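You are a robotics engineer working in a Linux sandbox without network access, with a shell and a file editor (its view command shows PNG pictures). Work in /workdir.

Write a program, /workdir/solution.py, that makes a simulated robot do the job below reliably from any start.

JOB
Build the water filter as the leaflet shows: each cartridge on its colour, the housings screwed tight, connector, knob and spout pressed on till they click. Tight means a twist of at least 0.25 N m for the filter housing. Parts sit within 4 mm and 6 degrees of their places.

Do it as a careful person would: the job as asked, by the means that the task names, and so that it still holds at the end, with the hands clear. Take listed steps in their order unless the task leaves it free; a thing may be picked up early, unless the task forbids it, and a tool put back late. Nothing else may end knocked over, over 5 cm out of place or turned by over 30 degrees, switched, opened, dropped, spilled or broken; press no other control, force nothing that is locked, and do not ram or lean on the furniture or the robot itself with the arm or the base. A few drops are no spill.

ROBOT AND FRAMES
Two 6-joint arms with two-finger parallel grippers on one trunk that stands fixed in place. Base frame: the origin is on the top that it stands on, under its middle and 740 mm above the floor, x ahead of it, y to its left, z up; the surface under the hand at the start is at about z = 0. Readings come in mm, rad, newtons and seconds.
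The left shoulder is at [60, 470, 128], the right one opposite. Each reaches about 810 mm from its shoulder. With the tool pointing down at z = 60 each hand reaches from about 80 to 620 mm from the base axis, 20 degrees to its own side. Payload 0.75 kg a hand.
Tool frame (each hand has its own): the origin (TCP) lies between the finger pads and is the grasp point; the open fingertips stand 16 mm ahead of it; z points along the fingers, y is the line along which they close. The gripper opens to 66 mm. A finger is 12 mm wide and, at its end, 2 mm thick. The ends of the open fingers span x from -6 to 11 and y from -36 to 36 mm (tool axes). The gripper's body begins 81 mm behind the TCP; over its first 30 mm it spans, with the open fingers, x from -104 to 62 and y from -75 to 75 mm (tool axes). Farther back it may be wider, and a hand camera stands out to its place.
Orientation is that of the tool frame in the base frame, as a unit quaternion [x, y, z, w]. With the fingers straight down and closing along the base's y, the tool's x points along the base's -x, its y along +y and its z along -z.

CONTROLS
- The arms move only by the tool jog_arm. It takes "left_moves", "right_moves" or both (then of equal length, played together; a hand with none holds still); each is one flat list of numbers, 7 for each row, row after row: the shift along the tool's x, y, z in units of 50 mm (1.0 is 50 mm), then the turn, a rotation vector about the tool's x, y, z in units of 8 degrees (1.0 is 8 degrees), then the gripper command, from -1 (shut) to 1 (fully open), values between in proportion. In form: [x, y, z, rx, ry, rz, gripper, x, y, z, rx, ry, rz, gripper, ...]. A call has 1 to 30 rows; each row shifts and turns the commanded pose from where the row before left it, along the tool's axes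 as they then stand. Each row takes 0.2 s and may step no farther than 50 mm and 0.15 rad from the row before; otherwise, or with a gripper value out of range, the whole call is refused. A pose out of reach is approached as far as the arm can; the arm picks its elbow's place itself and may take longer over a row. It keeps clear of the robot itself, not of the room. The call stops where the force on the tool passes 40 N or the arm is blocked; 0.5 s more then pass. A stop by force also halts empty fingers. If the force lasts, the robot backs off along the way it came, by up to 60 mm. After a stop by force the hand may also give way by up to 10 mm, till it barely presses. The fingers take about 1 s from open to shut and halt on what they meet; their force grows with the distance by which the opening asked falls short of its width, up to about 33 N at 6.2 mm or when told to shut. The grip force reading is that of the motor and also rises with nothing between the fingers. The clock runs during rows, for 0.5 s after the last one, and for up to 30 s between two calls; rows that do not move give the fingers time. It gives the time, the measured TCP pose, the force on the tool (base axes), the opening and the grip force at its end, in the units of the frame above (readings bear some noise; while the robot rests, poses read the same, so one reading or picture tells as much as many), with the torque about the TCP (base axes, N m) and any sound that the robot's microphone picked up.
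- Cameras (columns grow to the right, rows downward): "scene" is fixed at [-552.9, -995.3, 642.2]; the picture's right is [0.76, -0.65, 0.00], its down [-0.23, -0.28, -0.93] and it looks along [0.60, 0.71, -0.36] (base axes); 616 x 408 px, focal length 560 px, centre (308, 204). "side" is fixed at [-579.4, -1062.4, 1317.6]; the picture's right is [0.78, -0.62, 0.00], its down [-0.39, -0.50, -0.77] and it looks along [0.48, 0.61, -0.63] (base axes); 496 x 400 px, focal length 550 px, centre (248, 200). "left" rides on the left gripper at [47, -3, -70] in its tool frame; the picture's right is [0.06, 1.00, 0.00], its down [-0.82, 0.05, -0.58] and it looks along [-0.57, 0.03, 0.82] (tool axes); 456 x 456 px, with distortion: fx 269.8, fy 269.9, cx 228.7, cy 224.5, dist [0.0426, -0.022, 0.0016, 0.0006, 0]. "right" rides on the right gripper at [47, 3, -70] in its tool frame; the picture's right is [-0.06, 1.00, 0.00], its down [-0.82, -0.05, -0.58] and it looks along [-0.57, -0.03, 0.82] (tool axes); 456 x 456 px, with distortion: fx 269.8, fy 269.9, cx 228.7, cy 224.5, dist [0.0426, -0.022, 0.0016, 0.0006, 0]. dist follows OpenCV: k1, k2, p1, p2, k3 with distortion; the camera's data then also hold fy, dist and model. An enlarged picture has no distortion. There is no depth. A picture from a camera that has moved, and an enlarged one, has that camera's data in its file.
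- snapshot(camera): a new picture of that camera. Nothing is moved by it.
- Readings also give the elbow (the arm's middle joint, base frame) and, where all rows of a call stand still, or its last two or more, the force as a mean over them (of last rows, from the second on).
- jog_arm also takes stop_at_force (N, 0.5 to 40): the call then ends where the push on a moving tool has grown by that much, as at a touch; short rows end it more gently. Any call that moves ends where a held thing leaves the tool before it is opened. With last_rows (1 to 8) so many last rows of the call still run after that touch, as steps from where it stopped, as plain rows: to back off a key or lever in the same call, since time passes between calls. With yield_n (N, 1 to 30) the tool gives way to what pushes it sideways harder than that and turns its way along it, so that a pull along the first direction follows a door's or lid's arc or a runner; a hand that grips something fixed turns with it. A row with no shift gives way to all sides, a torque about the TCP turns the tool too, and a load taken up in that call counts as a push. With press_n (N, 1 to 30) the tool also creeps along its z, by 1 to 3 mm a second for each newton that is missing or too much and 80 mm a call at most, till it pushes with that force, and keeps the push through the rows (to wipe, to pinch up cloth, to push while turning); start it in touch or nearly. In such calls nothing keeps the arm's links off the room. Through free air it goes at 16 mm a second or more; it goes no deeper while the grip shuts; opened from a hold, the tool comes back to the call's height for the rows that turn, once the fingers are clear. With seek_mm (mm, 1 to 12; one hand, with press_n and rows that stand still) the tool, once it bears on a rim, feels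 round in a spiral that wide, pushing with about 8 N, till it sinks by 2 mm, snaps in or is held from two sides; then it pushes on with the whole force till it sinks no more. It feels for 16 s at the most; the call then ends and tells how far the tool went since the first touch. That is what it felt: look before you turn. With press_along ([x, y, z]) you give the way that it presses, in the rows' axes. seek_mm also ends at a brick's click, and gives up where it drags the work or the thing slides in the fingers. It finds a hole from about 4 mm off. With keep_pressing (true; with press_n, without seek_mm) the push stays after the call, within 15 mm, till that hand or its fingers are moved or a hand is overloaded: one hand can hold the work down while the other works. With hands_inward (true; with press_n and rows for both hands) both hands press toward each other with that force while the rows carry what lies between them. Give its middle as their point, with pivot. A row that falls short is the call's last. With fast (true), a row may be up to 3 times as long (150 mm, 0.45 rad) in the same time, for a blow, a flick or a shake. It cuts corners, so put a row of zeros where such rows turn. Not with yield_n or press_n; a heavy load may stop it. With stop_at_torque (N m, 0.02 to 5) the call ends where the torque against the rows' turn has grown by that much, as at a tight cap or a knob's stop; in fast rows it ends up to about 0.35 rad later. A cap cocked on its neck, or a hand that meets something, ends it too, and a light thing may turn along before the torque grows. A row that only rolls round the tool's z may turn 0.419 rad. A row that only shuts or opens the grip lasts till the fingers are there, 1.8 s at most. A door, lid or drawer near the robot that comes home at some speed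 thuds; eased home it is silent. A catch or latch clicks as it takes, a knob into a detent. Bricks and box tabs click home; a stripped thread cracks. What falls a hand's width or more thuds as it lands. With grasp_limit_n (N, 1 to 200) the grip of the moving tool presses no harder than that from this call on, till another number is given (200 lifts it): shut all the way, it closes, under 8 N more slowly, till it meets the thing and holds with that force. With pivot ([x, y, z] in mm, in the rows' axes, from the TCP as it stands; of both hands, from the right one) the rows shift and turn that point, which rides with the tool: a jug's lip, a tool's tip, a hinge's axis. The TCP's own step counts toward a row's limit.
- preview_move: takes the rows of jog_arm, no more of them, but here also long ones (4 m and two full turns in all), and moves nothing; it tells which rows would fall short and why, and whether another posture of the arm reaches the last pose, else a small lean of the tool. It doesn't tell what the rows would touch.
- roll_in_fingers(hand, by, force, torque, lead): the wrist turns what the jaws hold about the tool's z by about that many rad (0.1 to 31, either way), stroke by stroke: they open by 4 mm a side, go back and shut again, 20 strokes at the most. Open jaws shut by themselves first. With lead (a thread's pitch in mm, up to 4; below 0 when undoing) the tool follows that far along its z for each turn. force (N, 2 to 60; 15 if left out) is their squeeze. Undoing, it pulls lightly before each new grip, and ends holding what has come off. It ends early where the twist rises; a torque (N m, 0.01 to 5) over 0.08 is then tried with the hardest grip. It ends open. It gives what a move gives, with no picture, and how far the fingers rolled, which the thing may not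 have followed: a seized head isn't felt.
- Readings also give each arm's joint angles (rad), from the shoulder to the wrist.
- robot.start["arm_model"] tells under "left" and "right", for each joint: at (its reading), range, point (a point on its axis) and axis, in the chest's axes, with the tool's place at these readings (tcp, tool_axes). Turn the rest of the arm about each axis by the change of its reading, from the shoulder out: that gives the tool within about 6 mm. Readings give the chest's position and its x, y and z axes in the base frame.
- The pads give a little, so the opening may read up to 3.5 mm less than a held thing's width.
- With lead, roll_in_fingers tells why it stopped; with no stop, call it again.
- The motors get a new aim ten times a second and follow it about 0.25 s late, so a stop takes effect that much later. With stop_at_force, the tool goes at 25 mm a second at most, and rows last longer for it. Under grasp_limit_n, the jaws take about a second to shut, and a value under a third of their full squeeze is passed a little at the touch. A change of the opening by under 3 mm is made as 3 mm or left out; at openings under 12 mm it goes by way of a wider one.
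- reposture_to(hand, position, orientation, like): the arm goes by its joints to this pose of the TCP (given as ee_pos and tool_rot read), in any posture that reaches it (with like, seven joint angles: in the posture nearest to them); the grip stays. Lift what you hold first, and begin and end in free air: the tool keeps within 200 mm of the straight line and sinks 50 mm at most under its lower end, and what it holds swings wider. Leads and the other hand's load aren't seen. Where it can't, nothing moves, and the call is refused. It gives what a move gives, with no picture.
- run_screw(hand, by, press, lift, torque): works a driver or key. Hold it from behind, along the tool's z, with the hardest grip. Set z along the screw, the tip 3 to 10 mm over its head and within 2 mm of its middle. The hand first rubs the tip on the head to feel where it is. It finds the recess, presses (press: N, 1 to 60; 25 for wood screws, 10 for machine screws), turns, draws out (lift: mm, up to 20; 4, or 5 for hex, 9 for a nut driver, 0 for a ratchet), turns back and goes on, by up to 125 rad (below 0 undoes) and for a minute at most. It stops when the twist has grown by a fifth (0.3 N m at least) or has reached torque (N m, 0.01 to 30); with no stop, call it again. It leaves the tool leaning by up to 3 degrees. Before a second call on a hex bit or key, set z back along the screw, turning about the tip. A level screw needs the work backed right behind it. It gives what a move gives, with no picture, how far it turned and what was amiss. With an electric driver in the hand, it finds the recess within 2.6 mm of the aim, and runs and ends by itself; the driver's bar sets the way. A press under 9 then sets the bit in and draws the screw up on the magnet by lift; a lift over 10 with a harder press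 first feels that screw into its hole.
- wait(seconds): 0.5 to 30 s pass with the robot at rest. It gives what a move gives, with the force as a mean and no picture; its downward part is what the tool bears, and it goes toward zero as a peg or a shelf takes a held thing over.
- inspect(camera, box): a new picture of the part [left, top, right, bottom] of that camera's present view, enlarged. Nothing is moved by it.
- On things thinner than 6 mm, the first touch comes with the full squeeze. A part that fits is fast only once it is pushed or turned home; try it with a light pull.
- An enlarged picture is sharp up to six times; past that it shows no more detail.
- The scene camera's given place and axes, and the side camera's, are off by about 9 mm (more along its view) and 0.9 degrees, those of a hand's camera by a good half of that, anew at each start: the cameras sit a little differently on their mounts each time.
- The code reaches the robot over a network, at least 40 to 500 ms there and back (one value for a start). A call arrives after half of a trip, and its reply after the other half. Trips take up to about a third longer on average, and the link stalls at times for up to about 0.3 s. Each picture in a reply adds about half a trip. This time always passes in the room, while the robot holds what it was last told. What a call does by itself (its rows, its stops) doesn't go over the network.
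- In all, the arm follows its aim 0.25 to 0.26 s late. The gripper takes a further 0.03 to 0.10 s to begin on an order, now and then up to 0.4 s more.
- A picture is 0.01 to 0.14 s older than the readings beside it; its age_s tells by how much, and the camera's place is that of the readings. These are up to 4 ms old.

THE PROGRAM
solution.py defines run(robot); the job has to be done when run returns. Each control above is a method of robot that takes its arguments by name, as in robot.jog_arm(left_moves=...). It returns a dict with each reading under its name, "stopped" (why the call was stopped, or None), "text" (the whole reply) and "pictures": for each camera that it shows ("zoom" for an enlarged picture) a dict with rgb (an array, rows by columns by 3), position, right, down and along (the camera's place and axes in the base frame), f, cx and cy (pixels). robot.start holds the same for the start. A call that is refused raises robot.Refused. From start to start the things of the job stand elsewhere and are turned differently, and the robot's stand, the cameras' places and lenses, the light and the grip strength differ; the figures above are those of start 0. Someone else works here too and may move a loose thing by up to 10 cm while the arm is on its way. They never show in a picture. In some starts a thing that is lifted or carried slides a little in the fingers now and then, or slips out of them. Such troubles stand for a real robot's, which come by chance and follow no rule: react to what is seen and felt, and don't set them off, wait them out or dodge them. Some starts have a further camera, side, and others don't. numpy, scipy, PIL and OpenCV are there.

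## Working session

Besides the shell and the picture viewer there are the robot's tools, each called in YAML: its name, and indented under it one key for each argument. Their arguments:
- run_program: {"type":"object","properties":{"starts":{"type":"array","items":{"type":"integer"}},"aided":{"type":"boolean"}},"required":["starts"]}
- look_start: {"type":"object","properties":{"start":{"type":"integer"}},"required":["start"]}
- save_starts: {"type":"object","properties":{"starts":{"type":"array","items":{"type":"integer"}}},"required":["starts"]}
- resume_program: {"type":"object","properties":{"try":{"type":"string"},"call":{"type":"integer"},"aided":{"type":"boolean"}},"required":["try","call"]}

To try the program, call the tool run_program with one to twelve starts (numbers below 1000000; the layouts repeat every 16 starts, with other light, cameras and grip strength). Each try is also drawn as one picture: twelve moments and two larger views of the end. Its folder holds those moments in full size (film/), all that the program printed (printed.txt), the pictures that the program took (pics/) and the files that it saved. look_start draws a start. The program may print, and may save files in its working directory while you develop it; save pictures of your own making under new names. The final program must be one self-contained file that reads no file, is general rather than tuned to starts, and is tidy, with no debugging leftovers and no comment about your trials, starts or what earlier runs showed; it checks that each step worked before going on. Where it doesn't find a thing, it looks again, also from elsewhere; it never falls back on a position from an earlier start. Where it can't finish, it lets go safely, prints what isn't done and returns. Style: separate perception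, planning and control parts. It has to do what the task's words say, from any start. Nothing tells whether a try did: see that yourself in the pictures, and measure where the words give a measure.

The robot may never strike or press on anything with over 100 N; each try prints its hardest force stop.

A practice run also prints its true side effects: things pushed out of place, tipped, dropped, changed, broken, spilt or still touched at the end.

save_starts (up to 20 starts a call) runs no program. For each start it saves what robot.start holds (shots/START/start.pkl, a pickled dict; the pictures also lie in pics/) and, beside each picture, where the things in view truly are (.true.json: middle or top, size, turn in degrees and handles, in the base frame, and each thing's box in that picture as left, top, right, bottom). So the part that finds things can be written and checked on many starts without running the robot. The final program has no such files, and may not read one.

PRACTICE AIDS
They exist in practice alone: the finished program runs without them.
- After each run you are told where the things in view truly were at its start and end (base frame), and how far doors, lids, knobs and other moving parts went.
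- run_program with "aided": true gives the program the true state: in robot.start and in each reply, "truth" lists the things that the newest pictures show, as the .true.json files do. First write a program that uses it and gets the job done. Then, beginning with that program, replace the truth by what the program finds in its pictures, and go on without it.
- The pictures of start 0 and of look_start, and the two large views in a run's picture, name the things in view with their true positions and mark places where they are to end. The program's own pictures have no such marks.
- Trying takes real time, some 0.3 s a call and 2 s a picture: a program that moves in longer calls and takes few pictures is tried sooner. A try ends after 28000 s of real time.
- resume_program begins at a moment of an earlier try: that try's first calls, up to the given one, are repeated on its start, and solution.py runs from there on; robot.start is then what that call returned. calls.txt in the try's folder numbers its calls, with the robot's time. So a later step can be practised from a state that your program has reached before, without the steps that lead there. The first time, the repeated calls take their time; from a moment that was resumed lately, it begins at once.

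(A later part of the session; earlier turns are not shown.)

View /workdir/start0/pics/000_scene.png

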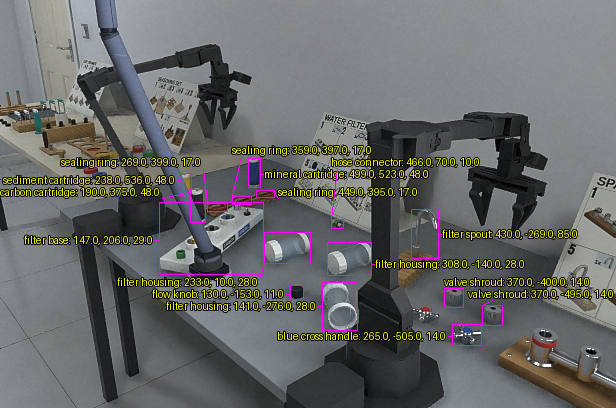

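```bash
cd /workdir/dev; python3 t_lay.py; for f in x_lib.py e5.py e6.py e7.py e13.py e13b.py e14.py e15.py e16.py e17.py; do echo "#### $f"; cat $f; done
```

```text
0 L [294. 398. 277.] R [ 396. -470.  203.] ['scene', 'right', 'left', 'side']
    cK(190,375) BASE(147,206,28) H(141,-276,56) H(233,10,174) H(308,-140,174) spout(430,-269,-19) knob(130,-153) con(466,70,80) cB(499,523) r(269,399) r(359,397) r(449,395) cY(238,536)
    other: valve shroud(370,-495) valve shroud(370,-400) blue cross handle(265,-505)
1 L [287.  27. 258.] R [ 341. -241.  231.] ['scene', 'right', 'left', 'side']
    cK(199,410) BASE(295,-50,-90) H(411,-209,127) H(100,-170,165) H(513,-409,-176) spout(384,-392,-25) knob(155,-328) con(260,-320,161) cB(162,17) r(172,287) r(259,264) r(345,240) cY(437,168)
    other: spout holder(355,-363) filter leaflet(589,6) ribbed board(259,264)
2 L [338. 388. 269.] R [ 396. -469.  204.] ['scene', 'right', 'left', 'side']
    cK(136,337) BASE(305,135,-91) H(90,-292,-5) H(252,-118,179) H(441,132,58) spout(356,-307,-37) knob(114,-72) con(456,-20,131) cB(295,511) r(254,406) r(344,404) r(434,403) cY(433,301)
    other: valve shroud(370,-495) valve shroud(370,-400) blue cross handle(265,-505)
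3 L [298. 189. 250.] R [342. -85. 229.] ['scene', 'right', 'left', 'side']
    cK(131,250) BASE(295,50,-90) H(233,-371,-117) H(446,-166,78) H(430,106,121) spout(504,-369,-41) knob(457,-64) con(209,-84,137) cB(446,275) r(184,354) r(274,350) r(364,345) cY(458,473)
    other: ribbed board(274,350) filter leaflet(609,50) spout holder(483,-333)
4 L [339.  98. 258.] R [ 302. -183.  255.] ['scene', 'right', 'left', 'side']
    cK(373,195) BASE(229,16,-92) H(227,-268,-24) H(243,-390,167) H(79,-208,142) spout(421,-422,-45) knob(325,-129) con(325,-49,-135) cB(347,105) r(139,297) r(229,296) r(319,296) cY(285,429)
    other: filter leaflet(559,-51) spout holder(403,-385) ribbed board(229,296)
5 L [362. 293. 258.] R [288. -34. 274.] ['scene', 'right', 'left', 'side']
    cK(460,81) BASE(238,85,48) H(247,-386,-150) H(384,-185,20) H(190,-168,-96) spout(322,-324,-30) knob(468,-380) con(460,-311,-59) cB(148,316) r(261,341) r(351,328) r(440,316) cY(210,469)
    other: ribbed board(351,328) spout holder(295,-292) filter leaflet(611,48)
6 L [311. 168. 230.] R [ 336. -108.  230.] ['scene', 'right', 'left', 'side']
    cK(306,398) BASE(312,49,-94) H(106,-252,-17) H(141,-47,-105) H(428,-298,29) spout(319,-308,-35) knob(431,37) con(353,-232,2) cB(374,435) r(269,300) r(359,299) r(449,298) cY(180,370)
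    other: ribbed board(359,299) spout holder(295,-274) filter leaflet(606,91)
7 L [301. 186. 288.] R [284. -51. 254.] ['scene', 'right', 'left', 'side']
    cK(325,453) BASE(277,73,-91) H(392,-128,56) H(385,61,-81) H(529,-133,171) spout(379,-327,-34) knob(191,-323) con(372,-202,150) cB(239,400) r(219,319) r(309,323) r(399,326) cY(426,185)
    other: ribbed board(309,323) filter leaflet(579,163) spout holder(354,-294)
8 L [343.  80. 252.] R [ 314. -160.  230.] ['scene', 'right', 'left', 'side']
    cK(334,339) BASE(275,-35,-90) H(230,-432,90) H(431,-211,156) H(428,-73,154) spout(478,-480,-57) knob(123,-238) con(186,-201,-97) cB(462,37) r(315,235) r(404,232) r(494,230) cY(369,24)
    other: ribbed board(404,232) filter leaflet(613,-38) spout holder(468,-440)
9 L [312. 166. 275.] R [344. -75. 228.] ['scene', 'right', 'left', 'side']
    cK(418,423) BASE(211,67,-121) H(387,-414,156) H(201,-201,132) H(164,-336,130) spout(384,-317,-22) knob(444,-29) con(491,-270,76) cB(293,453) r(226,325) r(316,332) r(406,340) cY(528,416)
    other: filter leaflet(594,25) spout holder(353,-290) ribbed board(316,332)
10 L [300. 292. 343.] R [348. -57. 228.] ['scene', 'right', 'left', 'side']
    cK(586,433) BASE(283,106,-85) H(274,-211,100) H(450,-45,-145) H(447,68,100) spout(491,-248,-24) knob(87,-191) con(178,-82,112) cB(66,217) r(251,359) r(341,356) r(431,353) cY(306,529)
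    other: spout holder(461,-219) filter leaflet(609,100) ribbed board(341,356)
11 L [363. 352. 307.] R [288. -10. 228.] ['scene', 'right', 'left', 'side']
    cK(243,506) BASE(372,157,80) H(207,-228,-13) H(209,-90,122) H(332,-118,147) spout(404,-296,-33) knob(177,118) con(137,-266,-141) cB(171,609) r(231,420) r(321,414) r(411,407) cY(524,461)
    other: ribbed board(321,414) spout holder(378,-263) filter leaflet(605,143)
12 L [320. 456. 346.] R [ 395. -470.  203.] ['scene', 'right', 'left', 'side']
    cK(195,539) BASE(127,200,23) H(201,-14,-76,t0) H(517,-124,83) H(393,116,-176) spout(355,-88,-41) knob(92,29) con(160,-58,21) cB(182,399) r(279,456) r(369,453) r(459,449) cY(444,588)
    other: valve shroud(320,-445) valve shroud(320,-350) red cross handle(215,-355)
13 L [346. 235. 263.] R [340. -95. 229.] ['scene', 'right', 'left', 'side']
    cK(246,420) BASE(278,-19,-87) H(468,-291,-134) H(105,-306,20) H(116,-138,179) spout(327,-325,-19) knob(232,-443) con(380,-94,-149) cB(167,377) r(159,254) r(248,244) r(338,234) cY(397,448)
    other: ribbed board(248,244) filter leaflet(559,42) spout holder(295,-299)
14 L [312. 164. 230.] R [ 328. -131.  229.] ['scene', 'right', 'left', 'side']
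    cK(474,366) BASE(153,-58,96) H(311,-256,-76) H(430,-130,-7) H(335,-38,144) spout(478,-469,-11) knob(387,-212) con(401,-398,-110) cB(312,415) r(166,224) r(252,252) r(337,280) cY(363,104)
    other: ribbed board(252,252) filter leaflet(609,-39) spout holder(443,-448)
15 L [312. 166. 230.] R [ 333. -117.  229.] ['scene', 'right', 'left', 'side']
    cK(545,422) BASE(183,61,92) H(53,-208,-158) H(273,-271,-36) H(96,-317,-19) spout(422,-285,-39) knob(331,-115) con(495,-215,145) cB(379,127) r(195,366) r(283,350) r(372,334) cY(343,201)
    other: spout holder(400,-249) ribbed board(283,350) filter leaflet(602,128)
#### x_lib.py
import numpy as np, cv2, time, pickle
from scipy.spatial.transform import Rotation as Rot
np.set_printoptions(precision=3, suppress=True, linewidth=200)
def rv(v): return Rot.from_rotvec(v).as_matrix()
def logr(R): return Rot.from_matrix(R).as_rotvec()
def Rz(a): return rv([0,0,a])
def Ry(a): return rv([0,a,0])
def Rx(a): return rv([a,0,0])
def T(R=np.eye(3),p=(0,0,0)):
    M=np.eye(4); M[:3,:3]=R; M[:3,3]=p; return M
def inv(M): return T(M[:3,:3].T,-M[:3,:3].T@M[:3,3])
SH={'left':np.array([60,470,128.]),'right':np.array([60,-470,128.])}
SG={'left':np.array([-1,1,1,-1,1,-1.]),'right':np.ones(6)}
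L1=np.hypot(300,59.55); A1=np.arctan2(59.55,300); L2=300.; L3=199.7
def fk(side,q):
    R=Rz(q[0]); e=SH[side]+R@Ry(q[1]+A1)@[0,0,L1]
    R=R@Ry(q[1]+q[2]); w=e+R@[0,0,L2]
    R=R@Rz(q[3])@Ry(q[4])@Rz(q[5])
    return T(R,w+R[:,2]*L3)
def ik(side,M):
    w=M[:3,3]-M[:3,2]*L3-SH[side]
    q0=np.arctan2(w[1],w[0]); r=np.hypot(w[0],w[1]); d=np.linalg.norm(w)
    c=(d*d-L1*L1-L2*L2)/(2*L1*L2)
    if abs(c)>1: return None
    b=np.arccos(c); a=np.arctan2(r,w[2])-np.arctan2(L2*np.sin(b),L1+L2*c)
    q1=a-A1; q2=b+A1
    W=(Rz(q0)@Ry(q1+q2)).T@M[:3,:3]
    q4=np.arccos(np.clip(W[2,2],-1,1)); q3=np.arctan2(W[1,2],W[0,2]); q5=np.arctan2(W[2,1],-W[2,0])
    return np.array([q0,q1,q2,q3,q4,q5])
def down(yaw,pitch=0.):
    return Rz(yaw)@Ry(np.pi-pitch)
RD=[]
class Arm:
    def __init__(s,robot,side):
        s.r=robot; s.side=side; s.take(robot.start); s.cmd=s.pose.copy(); s.grip=1.
    def take(s,r):
        s.last=r; d=s.side
        s.pose=T(Rot.from_quat(r[d+'_tool_rot']).as_matrix(),r[d+'_ee_pos'])
        s.q=np.delete(np.array(r[d+'_joint angles']),2)*SG[d]
        s.f=np.array(r[d+'_wrist_force']); s.tq=np.array(r[d+'_wrist_torque']); s.w=r[d+'_gripper_width']; s.gf=r[d+'_gripper_force']
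    def rows(s,path,grip=None):
        if grip is not None: s.grip=grip
        out=[]
        for M in path:
            D=inv(s.cmd)@M
            out.append(list(D[:3,3]/50)+list(logr(D[:3,:3])/np.radians(8))+[s.grip]); s.cmd=M.copy()
        return out
    def play(s,rows,**kw):
        for i in range(0,len(rows),30):
            r=s.r.jog_arm(**{s.side+'_moves':[float(x) for row in rows[i:i+30] for x in row]},**kw); s.take(r); RD.append(dict(side=s.side,cmd=s.cmd.copy(),q=s.q,pose=s.pose,f=s.f,tq=s.tq,kw=kw))
            if r['stopped']: print('STOP',r['stopped']); break
        return r
    def line(s,M,step=40.,grip=None,**kw):
        A=s.cmd; v=logr(A[:3,:3].T@M[:3,:3]); d=M[:3,3]-A[:3,3]
        n=int(max(1,np.ceil(np.linalg.norm(d)/step),np.ceil(np.linalg.norm(v)/.14)))
        return s.play(s.rows([T(A[:3,:3]@rv(v*k/n),A[:3,3]+d*k/n) for k in range(1,n+1)],grip),**kw)
    def joint(s,M,grip=None,**kw):
        a=ik(s.side,s.cmd); b=ik(s.side,M); n=1
        while True:
            P=[fk(s.side,a+(b-a)*k/n) for k in range(n+1)]
            if all(np.linalg.norm(u[:3,3]-v[:3,3])<45 and np.linalg.norm(logr(u[:3,:3].T@v[:3,:3]))<.14 for u,v in zip(P,P[1:])): break
            n+=1
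        return s.play(s.rows(P[1:],grip),**kw)
    def err(s):
        return np.r_[s.pose[:3,3]-s.cmd[:3,3],np.degrees(logr(s.pose[:3,:3]@s.cmd[:3,:3].T))]
def lookat(side,target,dist,elev,az=None):
    t=np.array(target,float)
    if az is None: az=np.arctan2(*(t-SH[side])[1::-1])
    R=down(az,np.radians(90-elev)-np.radians(22))
    d=Rz(az)@[np.cos(np.radians(elev)),0,-np.sin(np.radians(elev))]
    return T(R,t-d*dist-R@[47,0,-70])
def cam_of(side,pose):
    s=1 if side=='left' else -1
    along=np.array([-0.575,0.0335*s,0.8175]); right=np.array([0.0585*s,0.9983,0.0]); 
    along/=np.linalg.norm(along); right-=along*(right@along); right/=np.linalg.norm(right)
    return pose@T(np.c_[right,np.cross(along,right),along],[47,-3*s,-70])
def zoom_at(robot,arm,pt,size):
    c=inv(cam_of(arm.side,arm.pose))@np.r_[pt,1]; u=228.7+270*c[0]/c[2]; v=224.5+270*c[1]/c[2]; h=min(227,max(38,size/2*270/c[2]))
    u=np.clip(u,h,456-h); v=np.clip(v,h,456-h)
    return robot.inspect(camera=arm.side,box=[int(u-h),int(v-h),int(u+h),int(v+h)])
LOG=[]
def shot(robot,arm,box=None,tag=''):
    r=robot.snapshot(camera=arm.side) if box is None else robot.inspect(camera=arm.side,box=box)
    p=list(r['pictures'].values())[0]
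    LOG.append(dict(side=arm.side,q=arm.q.copy(),pose=arm.pose.copy(),cmd=arm.cmd.copy(),w=arm.w,f=arm.f.copy(),pic=p,tag=tag))
    return p
def dump(robot):
    pickle.dump(dict(rd=RD,log=LOG,truth=robot.start.get('truth')),open('log.pkl','wb'))
def truth(robot,name):
    return [t for t in robot.start['truth'] if t['name']==name]
DQ={'left':np.radians([2.4,-.2,.1,-6.7,.6,0]),'right':np.radians([.2,-.1,.2,.3,-1,-3.1])}
def to_read(side,M): return fk(side,ik(side,M)-DQ[side])
def true(a): return fk(a.side,ik(a.side,a.pose)+DQ[a.side])
def goto(a,M,joint=False,**kw):
    return (a.joint if joint else a.line)(to_read(a.side,M),**kw)
def settle(a,M,tip=(0,0,0),tol=.5,n=10):
    tip=np.r_[tip,1]; log=[]
    for k in range(n):
        C=true(a); e=(M@tip-C@tip)[:3]; w=logr(M[:3,:3]@C[:3,:3].T); log.append(np.round(e,1).tolist()+[round(np.degrees(np.linalg.norm(w)),1)])
        if np.hypot(e[0],e[1])<tol and abs(e[2])<1.5 and np.linalg.norm(w)<.015: break
        if np.linalg.norm(w)<.006: w*=0
        p=(a.cmd@tip)[:3]; R=rv(.7*w)@a.cmd[:3,:3]
        a.line(T(R,p+e-R@tip[:3]))
    print('settle',len(log),log if len(log)<3 else [log[0],log[-1]])
def shift(a,d,**kw): return a.line(T(a.cmd[:3,:3],a.cmd[:3,3]+d),**kw)
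def tell(a,tag,r=None):
    r=r or a.last; extra=[l for l in r['text'].split('\n') if not l.startswith(('left_','right_','chest','t:','left joints','right joints'))]
    print(tag,'pos',np.round(true(a)[:3,3],1),'lag',np.round(a.err()[:3],1),'f',a.f,'w',a.w,a.gf,extra)
def grip(a,g,**kw):
    return a.play(a.rows([a.cmd],g),**kw)
def where(robot,name,near):
    r=robot.snapshot(camera='side'); t=[t for t in r['truth'] if name in t['name']]
    if t: t=min(t,key=lambda t:np.linalg.norm(np.array(t['centre'][:2])-near[:2])); print('   TRUTH',t['name'],t['centre'],t['yaw'],t['tilt'],t['foot_top_z'])
    else: print('   TRUTH none')
def descend(a,M,tip,h0,h1,step=2.5,free=0,verbose=True):
    """M final pose; go from h0 above to h1 above"""
    tip=np.r_[tip,1]; goto(a,T(p=[0,0,h0+12])@M); base=(a.cmd@tip)[:3].copy(); log=[]
    for k in range(40):
        C=true(a); e=(M@tip-C@tip)[:3]; h=-e[2]; w=logr(M[:3,:3]@C[:3,:3].T); p=(a.cmd@tip)[:3]
        log.append('(%.1f %.1f h%.1f fz%.0f fxy%.0f)'%(e[0],e[1],h,a.f[2],np.hypot(*a.f[:2])))
        if h<h1 or a.f[2]>14 or a.last['stopped']: break
        d=np.r_[.7*e[:2]*(h>free),-step if h<h0+3 else -5]
        if free<h<free+5 and np.hypot(*e[:2])>.9: d[2]=0
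        p=p+d; p[:2]=base[:2]+np.clip(p[:2]-base[:2],-6,6)
        R=rv(.5*w*(np.linalg.norm(w)>.008)*(h>free))@a.cmd[:3,:3]
        a.line(T(R,p-R@tip[:3]))
        if 'sound' in a.last['text'] or 'click' in a.last['text']: tell(a,'SOUND')
    print('descend',' '.join(log if verbose else log[-1:]))
def opening(w): return w/33-1
#### e5.py
def run(robot):
    L=Arm(robot,'left'); R=Arm(robot,'right')
    goto(R,T(down(0),[300,-400,250]),True)
    for ring,y,off in (((184,354),155,0),((274,350),70,1.5),((364,345),-15,-2.5)):
        G=T(down(0),[0,27,14.5])
        M=T(Rz(np.radians(-3)),[*ring,14])@G; goto(L,T(p=[0,0,100])@M,True,grip=opening(24))
        descend(L,M,(0,0,11),10,.5,3,3,False)
        grip(L,-1); tell(L,'shut'); shift(L,[0,0,90]); tell(L,'up')
        P=T(Rz(-1.),[295+off,y,50])@G; goto(L,T(p=[0,0,50])@P,True); descend(L,P,(0,-27,12),8,3,1.5,free=2,verbose=False); shot(robot,L); tell(L,'low')
        grip(L,opening(14)); shift(L,[0,0,60]); shot(robot,L); where(robot,'ring',[295,y])
    for c,y in(((458,473),155),((131,250),70)):
        M=T(down(-.5),[*c,88]); goto(L,T(p=[0,0,100])@M,True,grip=1); descend(L,M,(0,0,0),15,1,5,8,False)
        grip(L,-1); tell(L,'shut'); shift(L,[0,0,130])
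        P=T(down(-1.,0),[295,y,88+34]); goto(L,T(p=[0,0,35])@P,True); descend(L,P,(0,0,88),28,0,free=24,verbose=False)
        grip(L,1); shift(L,[0,0,40]); where(robot,'cartr',[295,y])
    a=np.radians(121); H=T(Rz(a)@Ry(np.pi/2),[430,106,28])@T(p=[0,0,-51]); G=T(down(0,np.pi/4),[0,0,80]); M=H@G
    print(ik('left',M))
    goto(L,T(p=[0,0,130])@M,True); goto(L,M@T(p=[0,0,-60])); settle(L,M@T(p=[0,0,-60]),tol=1.5); shot(robot,L); goto(L,M,step=15); settle(L,M,tol=1.5); shot(robot,L)
    grip(L,-1); tell(L,'shut'); shift(L,[0,0,190]); shot(robot,L)
    P=T(Rz(-.75),[295,155,39])@G@T(Rz(np.pi)); P=T(Rz(-1.3),[295,155,39])@G; 
    print(ik('left',P))
    goto(L,T(p=[0,0,110])@P,True); shot(robot,L); tip=inv(G)[:3,3]
    descend(L,P,tip,95,30,8,free=10,verbose=False); shot(robot,L); descend(L,P,tip,18,-5,2.5,free=12); shot(robot,L)
    grip(L,1); L.line(L.cmd@T(p=[0,0,-60])); shot(robot,L);  where(robot,'housing',[295,155]); shift(L,[0,0,60])
    dump(robot)
#### e6.py
def run(robot):
    A=Arm(robot,'left'); rng=np.random.default_rng(1)
    def er(M): return M[:3,3]-A.pose[:3,3]
    def rel(e,M):
        a=np.arctan2(M[1,3]-470,M[0,3]-60); return np.round(Rz(-a)@e,1).tolist()
    for k in range(4):
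        M=T(down(rng.uniform(-1,0),rng.uniform(0,.5)),[rng.uniform(250,400),rng.uniform(200,400),170])
        A.joint(T(p=[0,0,60])@M); A.line(M); log=[]
        for i in range(7):
            e=er(M); log.append(rel(e,M)); shift(A,e)
        print('I  ',log)
        A.joint(T(p=[0,0,60])@M); A.line(T(p=[0,0,14])@M); log=[]
        for i in range(7):
            e=er(M); log.append(rel(e,M)); shift(A,[e[0],e[1],-2])
        print('D  ',log)
        off=np.zeros(3); log=[]
        for i in range(5):
            P=T(p=off)@M
            A.play(A.rows([T(p=d)@P for d in([0,8,25],[0,8,25],[0,0,20],[0,0,13],[0,0,8],[0,0,4],[0,0,0])])); e=er(M); log.append(rel(e,M)); off+=e
        print('ILC',log)
        off=np.zeros(3); log=[]
        for i in range(5):
            P=T(p=off)@M; q=ik('left',P); b=np.array([5,14,16,8,8,6])*1e-3
            A.play(A.rows([fk('left',q+s*b) for s in(1.3,-1.1,.9,-.7,.5,-.3,0)])); e=er(M); log.append(rel(e,M)); off+=e
        print('DIT',log)
#### e7.py
def run(robot):
    L=Arm(robot,'left'); R=Arm(robot,'right')
    goto(R,T(down(0),[300,-400,250]),True)
    a=np.radians(121); H=T(Rz(a)@Ry(np.pi/2),[430,106,28])@T(p=[0,0,-51]); G=T(down(0,np.pi/4),[0,0,80]); M=H@G
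    goto(L,T(p=[0,0,130])@M,True); goto(L,M@T(p=[0,0,-60])); settle(L,M@T(p=[0,0,-60]),tol=1.5); goto(L,M,step=15); settle(L,M,tol=1.5)
    grip(L,-1); tell(L,'shut'); shift(L,[0,0,190]); shot(robot,L)
    P=T(Rz(-1.3),[295,155,39])@G
    goto(L,T(p=[0,0,110])@P,True); tip=inv(G)[:3,3]
    descend(L,P,tip,95,30,8,free=10,verbose=False); shot(robot,L); where(robot,'housing',[295,155])
    descend(L,P,tip,24,14,2.5,free=12); shot(robot,L); where(robot,'housing',[295,155])
    robot.inspect(camera='scene',box=[200,150,400,300])
    dump(robot)
#### e13.py
def rep(a,M,like=None):
    M=to_read(a.side,M); q=ik(a.side,M) if like is None else like
    t0=a.last['t']
    try:
        r=a.r.reposture_to(hand=a.side,position=[float(x) for x in M[:3,3]],orientation=[float(x) for x in Rot.from_matrix(M[:3,:3]).as_quat()],like=[float(x) for x in np.insert(q*SG[a.side],2,0)])
    except a.r.Refused as e:
        print('refused',e); return False
    a.take(r); a.cmd=M; print('rep %.1fs'%(r['t']-t0),np.round(a.err(),1),np.round(a.q-q,2),r['stopped']); return True
def run(robot):
    L=Arm(robot,'left'); R=Arm(robot,'right')
    goto(L,T(down(0),[300,420,300]),True)
    def look(A,tgt,dist,el,az,sz,tag):
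        M=lookat(A.side,tgt,dist,el,az)
        if ik(A.side,M) is None: print('no',tag,az); return
        if rep(A,M):
            r=zoom_at(robot,A,apply(A.pose@inv(true(A)),tgt),sz); LOG.append(dict(side=A.side,q=A.q.copy(),pose=A.pose.copy(),w=A.w,pic=list(r['pictures'].values())[0],tag=tag))
    for az,el in((.3,35),(-.5,35),(.9,40),(.3,60),(-.2,65),(.8,65)): look(R,(510,-355,80),300,el,az,230,'spout')
    for az,el in((.3,45),(.7,55)): look(R,(527,-342,40),260,el,az,70,'spoutfoot')
    for az,el in((1.,85),(.6,65),(2.,70),(1.5,60)): look(R,(233,-371,28),260,el,az-1.,150,'housing')
    for az,el in((1.,85),(.8,50),(1.5,50)): look(R,(209,-84,10),250,el,az,70,'connector')
    for az,el in((.8,65),(1.,50)): look(R,(457,-64,10),260,el,az,70,'knob')
    for az,el in((1.,60),(1.4,50)): look(R,(290,-100,45),250,el,az,90,'sockets')
    rep(R,T(down(0),[330,-300,300]))
    for az,el in((-.5,85),(0,50),(-1.,50)): look(L,(364,345,14),250,el,az,110,'ring')
    look(L,(274,350,14),330,85,-.5,300,'board')
    for az,el in((-.5,70),(0,40),(-.4,40)): look(L,(458,473,48),290,el,az,140,'cartridge')
    look(L,(0,0,150),450,20,-1.9,900,'pole'); look(L,(0,0,150),450,30,-2.4,900,'pole')
    tgt=(330,-100,330)
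    M=lookat('left',tgt,400,0,-1.2); q=ik('left',to_read('left',M)); print(q); rep(L,M,q+[0,0,0,-np.pi*np.sign(q[3]),-2*q[4],-np.pi*np.sign(q[5])] if abs(q[3])>1.57 else q)
    for yaw,w in((-1.2+np.pi,66),(-1.2+np.pi/2,66),(-1.2,66),(-1.2,0),(-1.2+np.pi/2,0)):
        rep(R,T(down(yaw),[330,-100,240])); grip(R,opening(w))
        r=zoom_at(robot,L,apply(L.pose@inv(true(L)),tgt),300); LOG.append(dict(side='left',q=L.q.copy(),pose=L.pose.copy(),other=R.q.copy(),opose=R.pose.copy(),w=R.w,pic=list(r['pictures'].values())[0],tag='hand'))
    dump(robot)
def apply(M,X): return np.asarray(X,float)@M[:3,:3].T+M[:3,3]
#### e13b.py
def rep(a,M,like=None):
    M=to_read(a.side,M); q=ik(a.side,M) if like is None else like
    t0=a.last['t']
    try:
        r=a.r.reposture_to(hand=a.side,position=[float(x) for x in M[:3,3]],orientation=[float(x) for x in Rot.from_matrix(M[:3,:3]).as_quat()],like=[float(x) for x in np.insert(q*SG[a.side],2,0)])
    except a.r.Refused as e:
        print('refused',e); return False
    a.take(r); a.cmd=M; 0 and print('rep %.1fs'%(r['t']-t0),np.round(a.err(),1),np.round(a.q-q,2),r['stopped']); return True
def run(robot):
    L=Arm(robot,'left'); R=Arm(robot,'right')
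    goto(L,T(down(0),[300,420,300]),True)
    def look(A,tgt,dist,el,az,sz,tag):
        M=lookat(A.side,tgt,dist,el,az)
        if ik(A.side,M) is None: print('no',tag,az); return
        if rep(A,M):
            r=zoom_at(robot,A,apply(A.pose@inv(true(A)),tgt),sz); LOG.append(dict(side=A.side,q=A.q.copy(),pose=A.pose.copy(),w=A.w,pic=list(r['pictures'].values())[0],tag=tag))
    rep(R,T(down(0),[330,-300,300]))
    look(L,(0,0,150),450,20,-1.9,900,'pole'); look(L,(0,0,150),450,30,-2.4,900,'pole')
    tgt=(330,-100,330)
    M=lookat('left',tgt,400,0,-1.2); q=ik('left',to_read('left',M)); print(q); rep(L,M,q+[0,0,0,-np.pi*np.sign(q[3]),-2*q[4],-np.pi*np.sign(q[5])] if abs(q[3])>1.57 else q)
    for yaw,w in((-1.2+np.pi,66),(-1.2+np.pi/2,66),(-1.2,66),(-1.2,0),(-1.2+np.pi/2,0)):
        rep(R,T(down(yaw),[330,-100,240])); grip(R,opening(w))
        r=zoom_at(robot,L,apply(L.pose@inv(true(L)),tgt),300); LOG.append(dict(side='left',q=L.q.copy(),pose=L.pose.copy(),other=R.q.copy(),opose=R.pose.copy(),w=R.w,pic=list(r['pictures'].values())[0],tag='hand'))
    dump(robot)
def apply(M,X): return np.asarray(X,float)@M[:3,:3].T+M[:3,3]
#### e14.py
def press(a,tip,top=32,n=22,name='',at=None):
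    tip=np.r_[tip,1]; f0=a.f.copy()
    for k in range(n):
        f=a.f-f0; lat=f[:2]*max(0,1-1.5/max(np.hypot(*f[:2]),1e-6))
        r=shift(a,np.r_[np.clip(lat*.35,-2,2),-2.]); print(k,np.round(true(a)@tip,1)[:3],a.f,np.round(a.err()[:3],1),r['stopped'],r.get('heard'))
        if r.get('heard') or a.f[2]>top or r['stopped']: break
        if k%3==2: where(a.r,name,at)
    where(a.r,name,at)
def unload(a):
    for k in range(12):
        if a.f[2]<3: break
        shift(a,np.r_[np.clip(a.f[:2]*.2,-2,2),max(2,a.f[2]/4)])
    tell(a,'unloaded %d'%k)
def run(robot):
    L=Arm(robot,'left'); R=Arm(robot,'right')
    goto(L,T(down(0),[300,450,250]),True)
    a=np.radians(-131); S=T(Rz(a)@Ry(np.radians(3)),[526,-343,4]); G=T(down(0),[0,0,125])
    M=S@G; goto(R,T(down(a),[440,-380,270]),True,grip=opening(40)); goto(R,T(p=[-10,0,75])@M,True); descend(R,M,(0,0,0),40,1,4,10,False)
    grip(R,-1); tell(R,"shut"); shift(R,[0,0,60]); where(robot,'filter spout',[500,-369])
    P=T(Rz(np.pi),[308.6,-114.6,28])@G; goto(R,T(p=[0,0,70])@P,True); shot(robot,R); zoom_at(robot,R,(R.pose@[0,0,130,1])[:3],100); where(robot,'filter spout',[280,-116])
    descend(R,P,(0,0,125),34,26,2,free=10); zoom_at(robot,R,(R.pose@[0,0,120,1])[:3],100)
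    press(R,(0,0,125),name='filter spout',at=[280,-116]); zoom_at(robot,R,(R.pose@[0,0,110,1])[:3],100)
    unload(R); grip(R,opening(40)); tell(R,'open'); shift(R,[0,0,90]); shot(robot,R); where(robot,'filter spout',[280,-116])
    dump(robot)
#### e15.py
def press(a,tip,top=32,n=22,name='',at=None):
    tip=np.r_[tip,1]; f0=a.f.copy()
    for k in range(n):
        f=a.f-f0; lat=f[:2]*max(0,1-1.5/max(np.hypot(*f[:2]),1e-6))
        r=shift(a,np.r_[np.clip(lat*.35,-2,2),-2.]); print(k,np.round(true(a)@tip,1)[:3],a.f,np.round(a.err()[:3],1),r['stopped'],r.get('heard'))
        if r.get('heard') or a.f[2]>top or r['stopped']: break
        if k%3==2: where(a.r,name,at)
    where(a.r,name,at)
def unload(a):
    for k in range(12):
        if a.f[2]<3: break
        shift(a,np.r_[np.clip(a.f[:2]*.2,-2,2),max(2,a.f[2]/4)])
    tell(a,'unloaded %d'%k)
def run(robot):
    robot.start=robot.wait(seconds=.5); R=Arm(robot,'right'); R.grip=-1
    shift(R,[0,0,-3]); tell(R,'a'); where(robot,'filter spout',[280,-116])
    r=R.play(R.rows([R.cmd]*8),press_n=16,seek_mm=5); tell(R,'seek'); print({k:v for k,v in r.items() if k not in('truth','text','pictures') and not k.startswith(('left','right','chest'))}); where(robot,'filter spout',[280,-116]); zoom_at(robot,R,(R.pose@[0,0,110,1])[:3],100)
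    if not r.get('heard'): press(R,(0,0,125),name='filter spout',at=[280,-116],n=14); zoom_at(robot,R,(R.pose@[0,0,110,1])[:3],100)
    unload(R); grip(R,opening(40)); tell(R,'open'); shift(R,[0,0,90]); shot(robot,R); where(robot,'filter spout',[280,-116])
#### e16.py
def rep(a,M,like=None):
    M=to_read(a.side,M); q=ik(a.side,M) if like is None else like
    t0=a.last['t']
    try:
        r=a.r.reposture_to(hand=a.side,position=[float(x) for x in M[:3,3]],orientation=[float(x) for x in Rot.from_matrix(M[:3,:3]).as_quat()],like=[float(x) for x in np.insert(q*SG[a.side],2,0)])
    except a.r.Refused as e:
        print('refused',e); return False
    a.take(r); a.cmd=M; 0 and print('rep %.1fs'%(r['t']-t0),np.round(a.err(),1),np.round(a.q-q,2),r['stopped']); return True
def press(a,tip,top=32,n=22,name='',at=None):
    tip=np.r_[tip,1]; f0=a.f.copy()
    for k in range(n):
        f=a.f-f0; lat=f[:2]*max(0,1-1.5/max(np.hypot(*f[:2]),1e-6))
        r=shift(a,np.r_[np.clip(lat*.35,-2,2),-2.]); print(k,np.round(true(a)@tip,1)[:3],a.f,np.round(a.err()[:3],1),r['stopped'],r.get('heard'))
        if r.get('heard') or a.f[2]>top or r['stopped']: break
        if k%3==2: where(a.r,name,at)
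    where(a.r,name,at)
def unload(a):
    for k in range(12):
        if a.f[2]<3: break
        shift(a,np.r_[np.clip(a.f[:2]*.2,-2,2),max(2,a.f[2]/4)])
    tell(a,'unloaded %d'%k)
def run(robot):
    robot.start=robot.wait(seconds=.5); R=Arm(robot,'right'); R.grip=opening(40)
    M=T(down(np.radians(191)),[313.5,-116.4,158]); rep(R,T(p=[0,0,80])@M); shot(robot,R); descend(R,M,(0,0,0),30,1,4,10,False)
    grip(R,-1); tell(R,'shut'); where(robot,'filter spout',[280,-116]); zoom_at(robot,R,(R.pose@[0,0,110,1])[:3],100)
    press(R,(0,0,125),name='filter spout',at=[280,-116],n=20); zoom_at(robot,R,(R.pose@[0,0,110,1])[:3],100)
    unload(R); R.line(R.cmd@T(Rz(.19))); tell(R,'turn'); print(R.tq); where(robot,'filter spout',[280,-116]); shift(R,[0,0,8]); tell(R,'pull'); where(robot,'filter spout',[280,-116]); shift(R,[0,0,-8])
    grip(R,opening(40)); tell(R,'open'); shift(R,[0,0,90]); shot(robot,R); where(robot,'filter spout',[280,-116])
#### e17.py
def run(robot):
    R=Arm(robot,'right'); M=T(down(.9,.3),[330,-160,230]); rep(R,M); q0=ik('right',R.cmd); out=[]
    steps=[.2]*6+[-.2]*12+[.2]*12+[-1.2,1.2,-1.5,.1,.1,.1,.8,-.1,-.1,-.6,2,-.05,-.05,-2,0,0,3,-3,.05,.05,.05,.5,.05,.05,.05,.05,.05,.05,.05]
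    x=0
    for s in steps:
        x+=s; q=q0+np.radians(x)*np.array([1,1,-1,2,1,2]); R.line(fk('right',q)); out.append(np.r_[q-q0,ik('right',R.pose)-q0,R.f])
    np.save('o.npy',np.array(out)); print(R.last['right_ee_pos'],R.last['right_tool_rot'])
```

```bash
cd /workdir; grep -l "rolled" runs/*/printed.txt; for f in $(grep -l "rolled" runs/*/printed.txt); do grep -h "rolled" $f | cut -c1-700; done; cat dev/e9.py dev/e10.py; ls runs/031_start9; head -5 runs/031_start9/calls.txt | cut -c1-200; wc -l runs/031_start9/calls.txt; cat runs/031_start9/printed.txt
```

```text
runs/015_start3/printed.txt
runs/016_start3/printed.txt
roll pos [297.7 154.1 137.1] lag [ 4.  -1.4  0.4] f [ 0.4 -1.1  2. ] w 66.0 0.0 ['fingers rolled: 6.301', 'strokes: 4']
roll pos [297.4 153.6 138.2] lag [ 3.6 -1.8  1.4] f [ 1.4 -1.5  0.7] w 66.0 0.0 ['fingers rolled: 6.301', 'strokes: 4']
roll pos [294.1 152.3 137.2] lag [ 0.2 -3.   0.2] f [-2.6  4.9 -2.1] w 66.0 0.2 ['fingers rolled: 6.301', 'strokes: 4']
roll pos [294.9 153.1 137.7] lag [0.7 0.9 0.6] f [ 0.6 -0.7  1.9] w 65.4 0.0 ['fingers rolled: 0.052', 'strokes: 2', 'stopped: the twist at the wrist rose to the torque asked for']
roll pos [296.2 153.4 137.8] lag [2.  1.1 0.8] f [-1.8  2.2 -0.4] w 66.0 0.0 ['fingers rolled: 0.157', 'strokes: 2', 'stopped: the twist at the wrist rose to the torque asked for']
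roll pos [296.8 153.2 137.8] lag [2.6 0.7 1.1] f [ 0.3 -2.5  1.2] w 66.0 0.0 ['fingers rolled: 0.14', 'strokes: 2', 'stopped: the twist at the wrist rose to the torque asked for']
{'stopped': 'the twist at the wrist rose to the torque asked for', 'text': 't: 261.1\nleft_ee_pos: [303.6, 153.3, 138.9]\nleft_tool_rot: [0.994, 0.081, 0.068, -0.021]\nleft_wrist_force: [0.3, -2.5, 1.2]\nleft_mean force: [1.22, -1.97, 1.13]\nleft_wrist_torque: [0.13, 0.07, 0.03]\nleft_gripper_width: 66.0\nleft_gripper_force: 0.0\nleft_joint angles: [0.986, 0.15, 0.0, 1.689, -0.148, 1.278, -1.951]\nleft_elbow: [116.9, 383.9, 415.9]\nright_ee_pos: [293.9, -401.9, 249.6]\nright_tool_rot: [0.03, 1.0, 0.004, -0.006]\nright_wrist_force: [-0.3, 0.7, -0.2]\nright_mean force: [-0.12, -0.07, -0.14]\nright_wrist_torque: [-0.02, 0.0, -0.01]\nright_gripper_width: 66.0\nright_gripper_force: 0.1\nright_joi
def run(robot):
    robot.start=robot.wait(seconds=.5); L=Arm(robot,'left')
    for k in range(3):
        r=robot.roll_in_fingers(hand='left',by=6.3,force=20,torque=.4,lead=3); L.take(r); tell(L,'roll'); print(r['stopped'], r['t'], L.tq); where(robot,'housing',[295,155]); where(robot,'base',[295,55]); robot.inspect(camera='scene',box=[240,200,340,275])
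    print({k:v for k,v in r.items() if k not in('pictures','truth')})
    dump(robot)
def run(robot):
    L=Arm(robot,'left'); R=Arm(robot,'right')
    goto(L,T(down(0),[300,450,250]),True)
    M=T(down(.8),[457,-64,20]); goto(R,T(p=[0,0,100])@M,True,grip=opening(50)); descend(R,M,(0,0,0),25,1,4,15,False); shot(robot,R)
    grip(R,-1); tell(R,'shut'); shift(R,[0,0,110]); shot(robot,R); where(robot,'knob',[457,-64])
    P=T(down(1.),[271,-85,20+39]); goto(R,T(p=[0,0,60])@P,True); shot(robot,R)
    descend(R,P,(0,0,20),24,4,2,free=16); shot(robot,R); where(robot,'knob',[271,-85])
    r=R.play(R.rows([R.cmd]*8),press_n=12); tell(R,'press12'); where(robot,'knob',[271,-85])
    r=R.play(R.rows([R.cmd]*8),press_n=20); tell(R,'press20'); where(robot,'knob',[271,-85])
    r=R.play(R.rows([R.cmd]*8),press_n=28); tell(R,'press28'); where(robot,'knob',[271,-85]); shot(robot,R)
    r=R.play(R.rows([R.cmd]*2)); tell(R,'rest')
    grip(R,opening(50)); tell(R,'open'); shift(R,[0,0,60]); tell(R,'up'); shot(robot,R); where(robot,'knob',[271,-85])
    dump(robot)
calls.txt
film
film.png
pics
printed.txt
solution.py
survey.pkl
1 0.1 s snapshot
2 0.4 s snapshot
3 0.7 s snapshot
4 1.0 s snapshot
5 5.6 s jog_arm
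65 runs/031_start9/calls.txt
parked 9
surveyed 41
base [np.float64(0.72), np.float64(0.61), np.float64(0.65), np.float64(0.55), np.float64(0.79), None] [214.  70.] -120 49
left 202 [np.float64(0.68), np.float64(0.57), np.float64(0.53), None, np.float64(0.6), np.float64(0.76), np.float64(0.79), np.float64(0.6)] 8.9 86
right 76 [np.float64(0.79), np.float64(0.65), np.float64(0.63), np.float64(0.7), np.float64(0.71), np.float64(0.58), np.float64(0.6), np.float64(0.68)] 14.7 115
base [211.7  67.5] -120.5
```

```bash
cd /workdir; for d in runs/00[5-9]* runs/01*; do echo "== $d"; grep -h -e TRUTH -e descend $d/printed.txt | cut -c1-260 | head -14; done | head -70
```

```text
== runs/005_start3
== runs/006_start3
== runs/007_start19
== runs/007_start3
== runs/007_start6
== runs/008_start3
== runs/008_start8
== runs/009_start3
   TRUTH sealing ring [302.0, 158.0, 48.0] -133.0 24 [29.0, 68.0]
   TRUTH sealing ring [307.0, 95.0, 49.0] -159.0 25 [29.0, 68.0]
== runs/010_start8
== runs/011_start3
descend (-0.8 0.3 h-0.1 fz4 fxy1)
descend (-1.3 1.9 h41.7 fz2 fxy2) (-0.2 0.3 h35.7 fz3 fxy2) (-0.3 0.6 h30.8 fz3 fxy2) (0.0 -0.4 h25.9 fz4 fxy2) (-0.2 -0.1 h23.7 fz2 fxy1) (-0.4 0.1 h20.6 fz3 fxy1) (-0.4 -0.0 h18.5 fz3 fxy1) (-0.6 0.1 h15.8 fz3 fxy1) (-0.8 0.2 h13.6 fz3 fxy2) (-0.5 -0.5 h10.7
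   TRUTH sealing ring [274.0, 352.0, 17.0] -94.0 0 [14.0, 19.0]
descend (-0.2 -0.7 h-1.0 fz3 fxy0)
descend (0.2 1.4 h41.0 fz3 fxy2) (0.2 1.3 h36.1 fz3 fxy2) (0.0 0.8 h31.2 fz3 fxy1) (0.3 0.2 h26.4 fz3 fxy2) (-0.1 -0.3 h24.0 fz4 fxy2) (-1.0 0.1 h21.1 fz3 fxy2) (-0.5 -0.4 h19.9 fz6 fxy2) (0.1 -0.8 h14.9 fz2 fxy2) (-0.4 0.3 h13.1 fz2 fxy1) (-0.4 0.3 h11.4 fz3 
   TRUTH sealing ring [268.0, 354.0, 17.0] -97.0 0 [14.0, 19.0]
descend (-1.3 -1.0 h0.6 fz3 fxy2)
descend (0.7 4.6 h39.9 fz2 fxy2) (1.3 1.2 h29.6 fz0 fxy2) (0.5 0.2 h25.8 fz3 fxy5) (-0.5 -0.9 h23.5 fz2 fxy6) (-0.8 -0.7 h22.9 fz2 fxy1) (-1.5 0.0 h21.6 fz2 fxy3) (-1.6 -0.2 h20.3 fz8 fxy4) (-1.6 -0.1 h20.4 fz10 fxy8) (-1.5 -0.2 h20.3 fz10 fxy11) (-1.5 -0.2 h2
   TRUTH sealing ring [358.0, 348.0, 17.0] -99.0 0 [14.0, 19.0]
descend (0.5 -0.7 h-1.0 fz3 fxy2)
descend (1.7 -2.0 h34.3 fz-5 fxy0) (-2.3 1.8 h34.1 fz2 fxy8) (-1.3 0.3 h27.6 fz1 fxy9) (-1.1 0.3 h27.5 fz1 fxy8) (0.0 -0.1 h27.6 fz1 fxy9) (-0.3 -0.6 h25.3 fz1 fxy8) (-0.5 0.2 h24.3 fz2 fxy7) (0.7 -0.3 h21.4 fz2 fxy7) (0.8 0.3 h20.5 fz2 fxy6) (1.1 0.7 h19.2 fz
   TRUTH sediment cartridge [296.0, 155.0, 82.0] 110.0 0 [34.0, 129.0]
descend (-1.2 0.1 h0.1 fz2 fxy0)
descend (0.9 0.8 h39.6 fz-3 fxy8) (-0.6 3.0 h39.5 fz2 fxy1) (-0.3 -0.5 h31.6 fz3 fxy5) (-0.7 -0.8 h29.3 fz2 fxy5) (-1.1 0.3 h29.0 fz2 fxy3) (-0.4 -0.9 h25.4 fz3 fxy5) (-0.3 -0.9 h25.2 fz0 fxy1) (-0.3 -0.9 h25.1 fz1 fxy1) (0.1 -0.8 h25.0 fz1 fxy1) (-0.3 0.3 h24
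== runs/012_start3
descend (-1.6 -0.4 h-0.4 fz5 fxy5)
descend (-0.1 -0.7 h2.5 fz4 fxy2)
   TRUTH sealing ring [295.0, 162.0, 49.0] -153.0 25 [29.0, 68.0]
descend (-0.5 0.2 h6.5 fz17 fxy1)
descend (-0.1 -0.5 h0.7 fz4 fxy3)
   TRUTH sealing ring [295.0, 162.0, 49.0] -153.0 25 [29.0, 68.0]
descend (-2.0 -0.1 h1.5 fz17 fxy2)
descend (-0.2 0.3 h1.9 fz2 fxy4)
   TRUTH sealing ring [295.0, 162.0, 49.0] -153.0 25 [29.0, 68.0]
descend (-1.2 1.7 h23.9 fz17 fxy2)
descend (-2.1 0.6 h-1.7 fz3 fxy1)
   TRUTH carbon cartridge [131.0, 250.0, 48.0] 101.0 0 [0.0, 95.0]
descend (-0.2 -0.3 h-0.5 fz3 fxy1)
descend (0.3 3.2 h-2.4 fz5 fxy1)
== runs/013_start3
== runs/014_start3
descend (-2.0 -0.4 h29.2 fz2 fxy2)
   TRUTH filter housing [298.0, 158.0, 117.0] 110.0 0 [66.0, 168.0]
descend (3.6 -2.2 h27.6 fz-5 fxy1) (-2.2 1.8 h32.2 fz1 fxy1) (-2.5 0.8 h28.8 fz1 fxy1) (-1.9 1.5 h25.6 fz2 fxy1) (-0.4 0.5 h22.8 fz3 fxy1) (-0.0 -0.4 h20.0 fz3 fxy1) (-1.2 -0.4 h17.5 fz2 fxy1) (0.4 -0.8 h14.6 fz2 fxy1) (0.0 1.3 h13.9 fz1 fxy2)
   TRUTH filter housing [296.0, 156.0, 103.0] 109.0 0 [52.0, 154.0]
== runs/015_start3
   TRUTH filter housing [295.0, 155.0, 99.0] 109.0 0 [48.0, 150.0]
   TRUTH filter housing [295.0, 156.0, 99.0] 109.0 0 [48.0, 150.0]
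descend (0.6 0.2 h-0.9 fz3 fxy3)
   TRUTH filter housing [295.0, 156.0, 96.0] 109.0 0 [45.0, 147.0]
   TRUTH filter base [295.0, 51.0, 29.0] -90.0 0 [0.0, 58.0]
   TRUTH filter housing [294.0, 156.0, 93.0] 110.0 0 [42.0, 144.0]
   TRUTH filter base [295.0, 51.0, 29.0] -90.0 0 [0.0, 58.0]
   TRUTH filter housing [294.0, 156.0, 90.0] 109.0 0 [39.0, 141.0]
   TRUTH filter base [295.0, 51.0, 29.0] -90.0 0 [0.0, 58.0]
== runs/016_start3
   TRUTH filter housing [294.0, 156.0, 90.0] 112.0 0 [39.0, 141.0]
   TRUTH filter base [295.0, 51.0, 29.0] -90.0 0 [0.0, 58.0]
   TRUTH filter housing [294.0, 156.0, 90.0] 110.0 0 [39.0, 141.0]
   TRUTH filter base [294.0, 51.0, 29.0] -90.0 0 [0.0, 58.0]
   TRUTH filter housing [293.0, 157.0, 90.0] 110.0 0 [39.0, 141.0]
   TRUTH filter base [294.0, 52.0, 29.0] -90.0 0 [0.0, 58.0]
== runs/017_start3
descend (-0.5 -0.4 h0.6 fz2 fxy2)
   TRUTH flow knob [458.0, -65.0, 120.0] -126.0 0 [109.0, 130.0]
descend (-0.1 -0.4 h40.8 fz3 fxy1) (-0.3 -0.6 h35.9 fz1 fxy1) (-0.1 -0.5 h32.1 fz3 fxy1) (-0.6 -0.4 h26.5 fz2 fxy1) (-0.2 -0.1 h24.6 fz3 fxy2) (0.1 0.7 h22.7 fz2 fxy1) (-0.0 -0.0 h20.5 fz2 fxy1) (-0.7 -0.7 h19.2 fz2 fxy1) (-0.6 -0.5 h18.9 fz2 fxy1) (0.2 0.6 h1
   TRUTH flow knob [272.0, -85.0, 63.0] -112.0 1 [52.0, 74.0]
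   TRUTH flow knob [272.0, -85.0, 63.0] -112.0 1 [52.0, 73.0]
```

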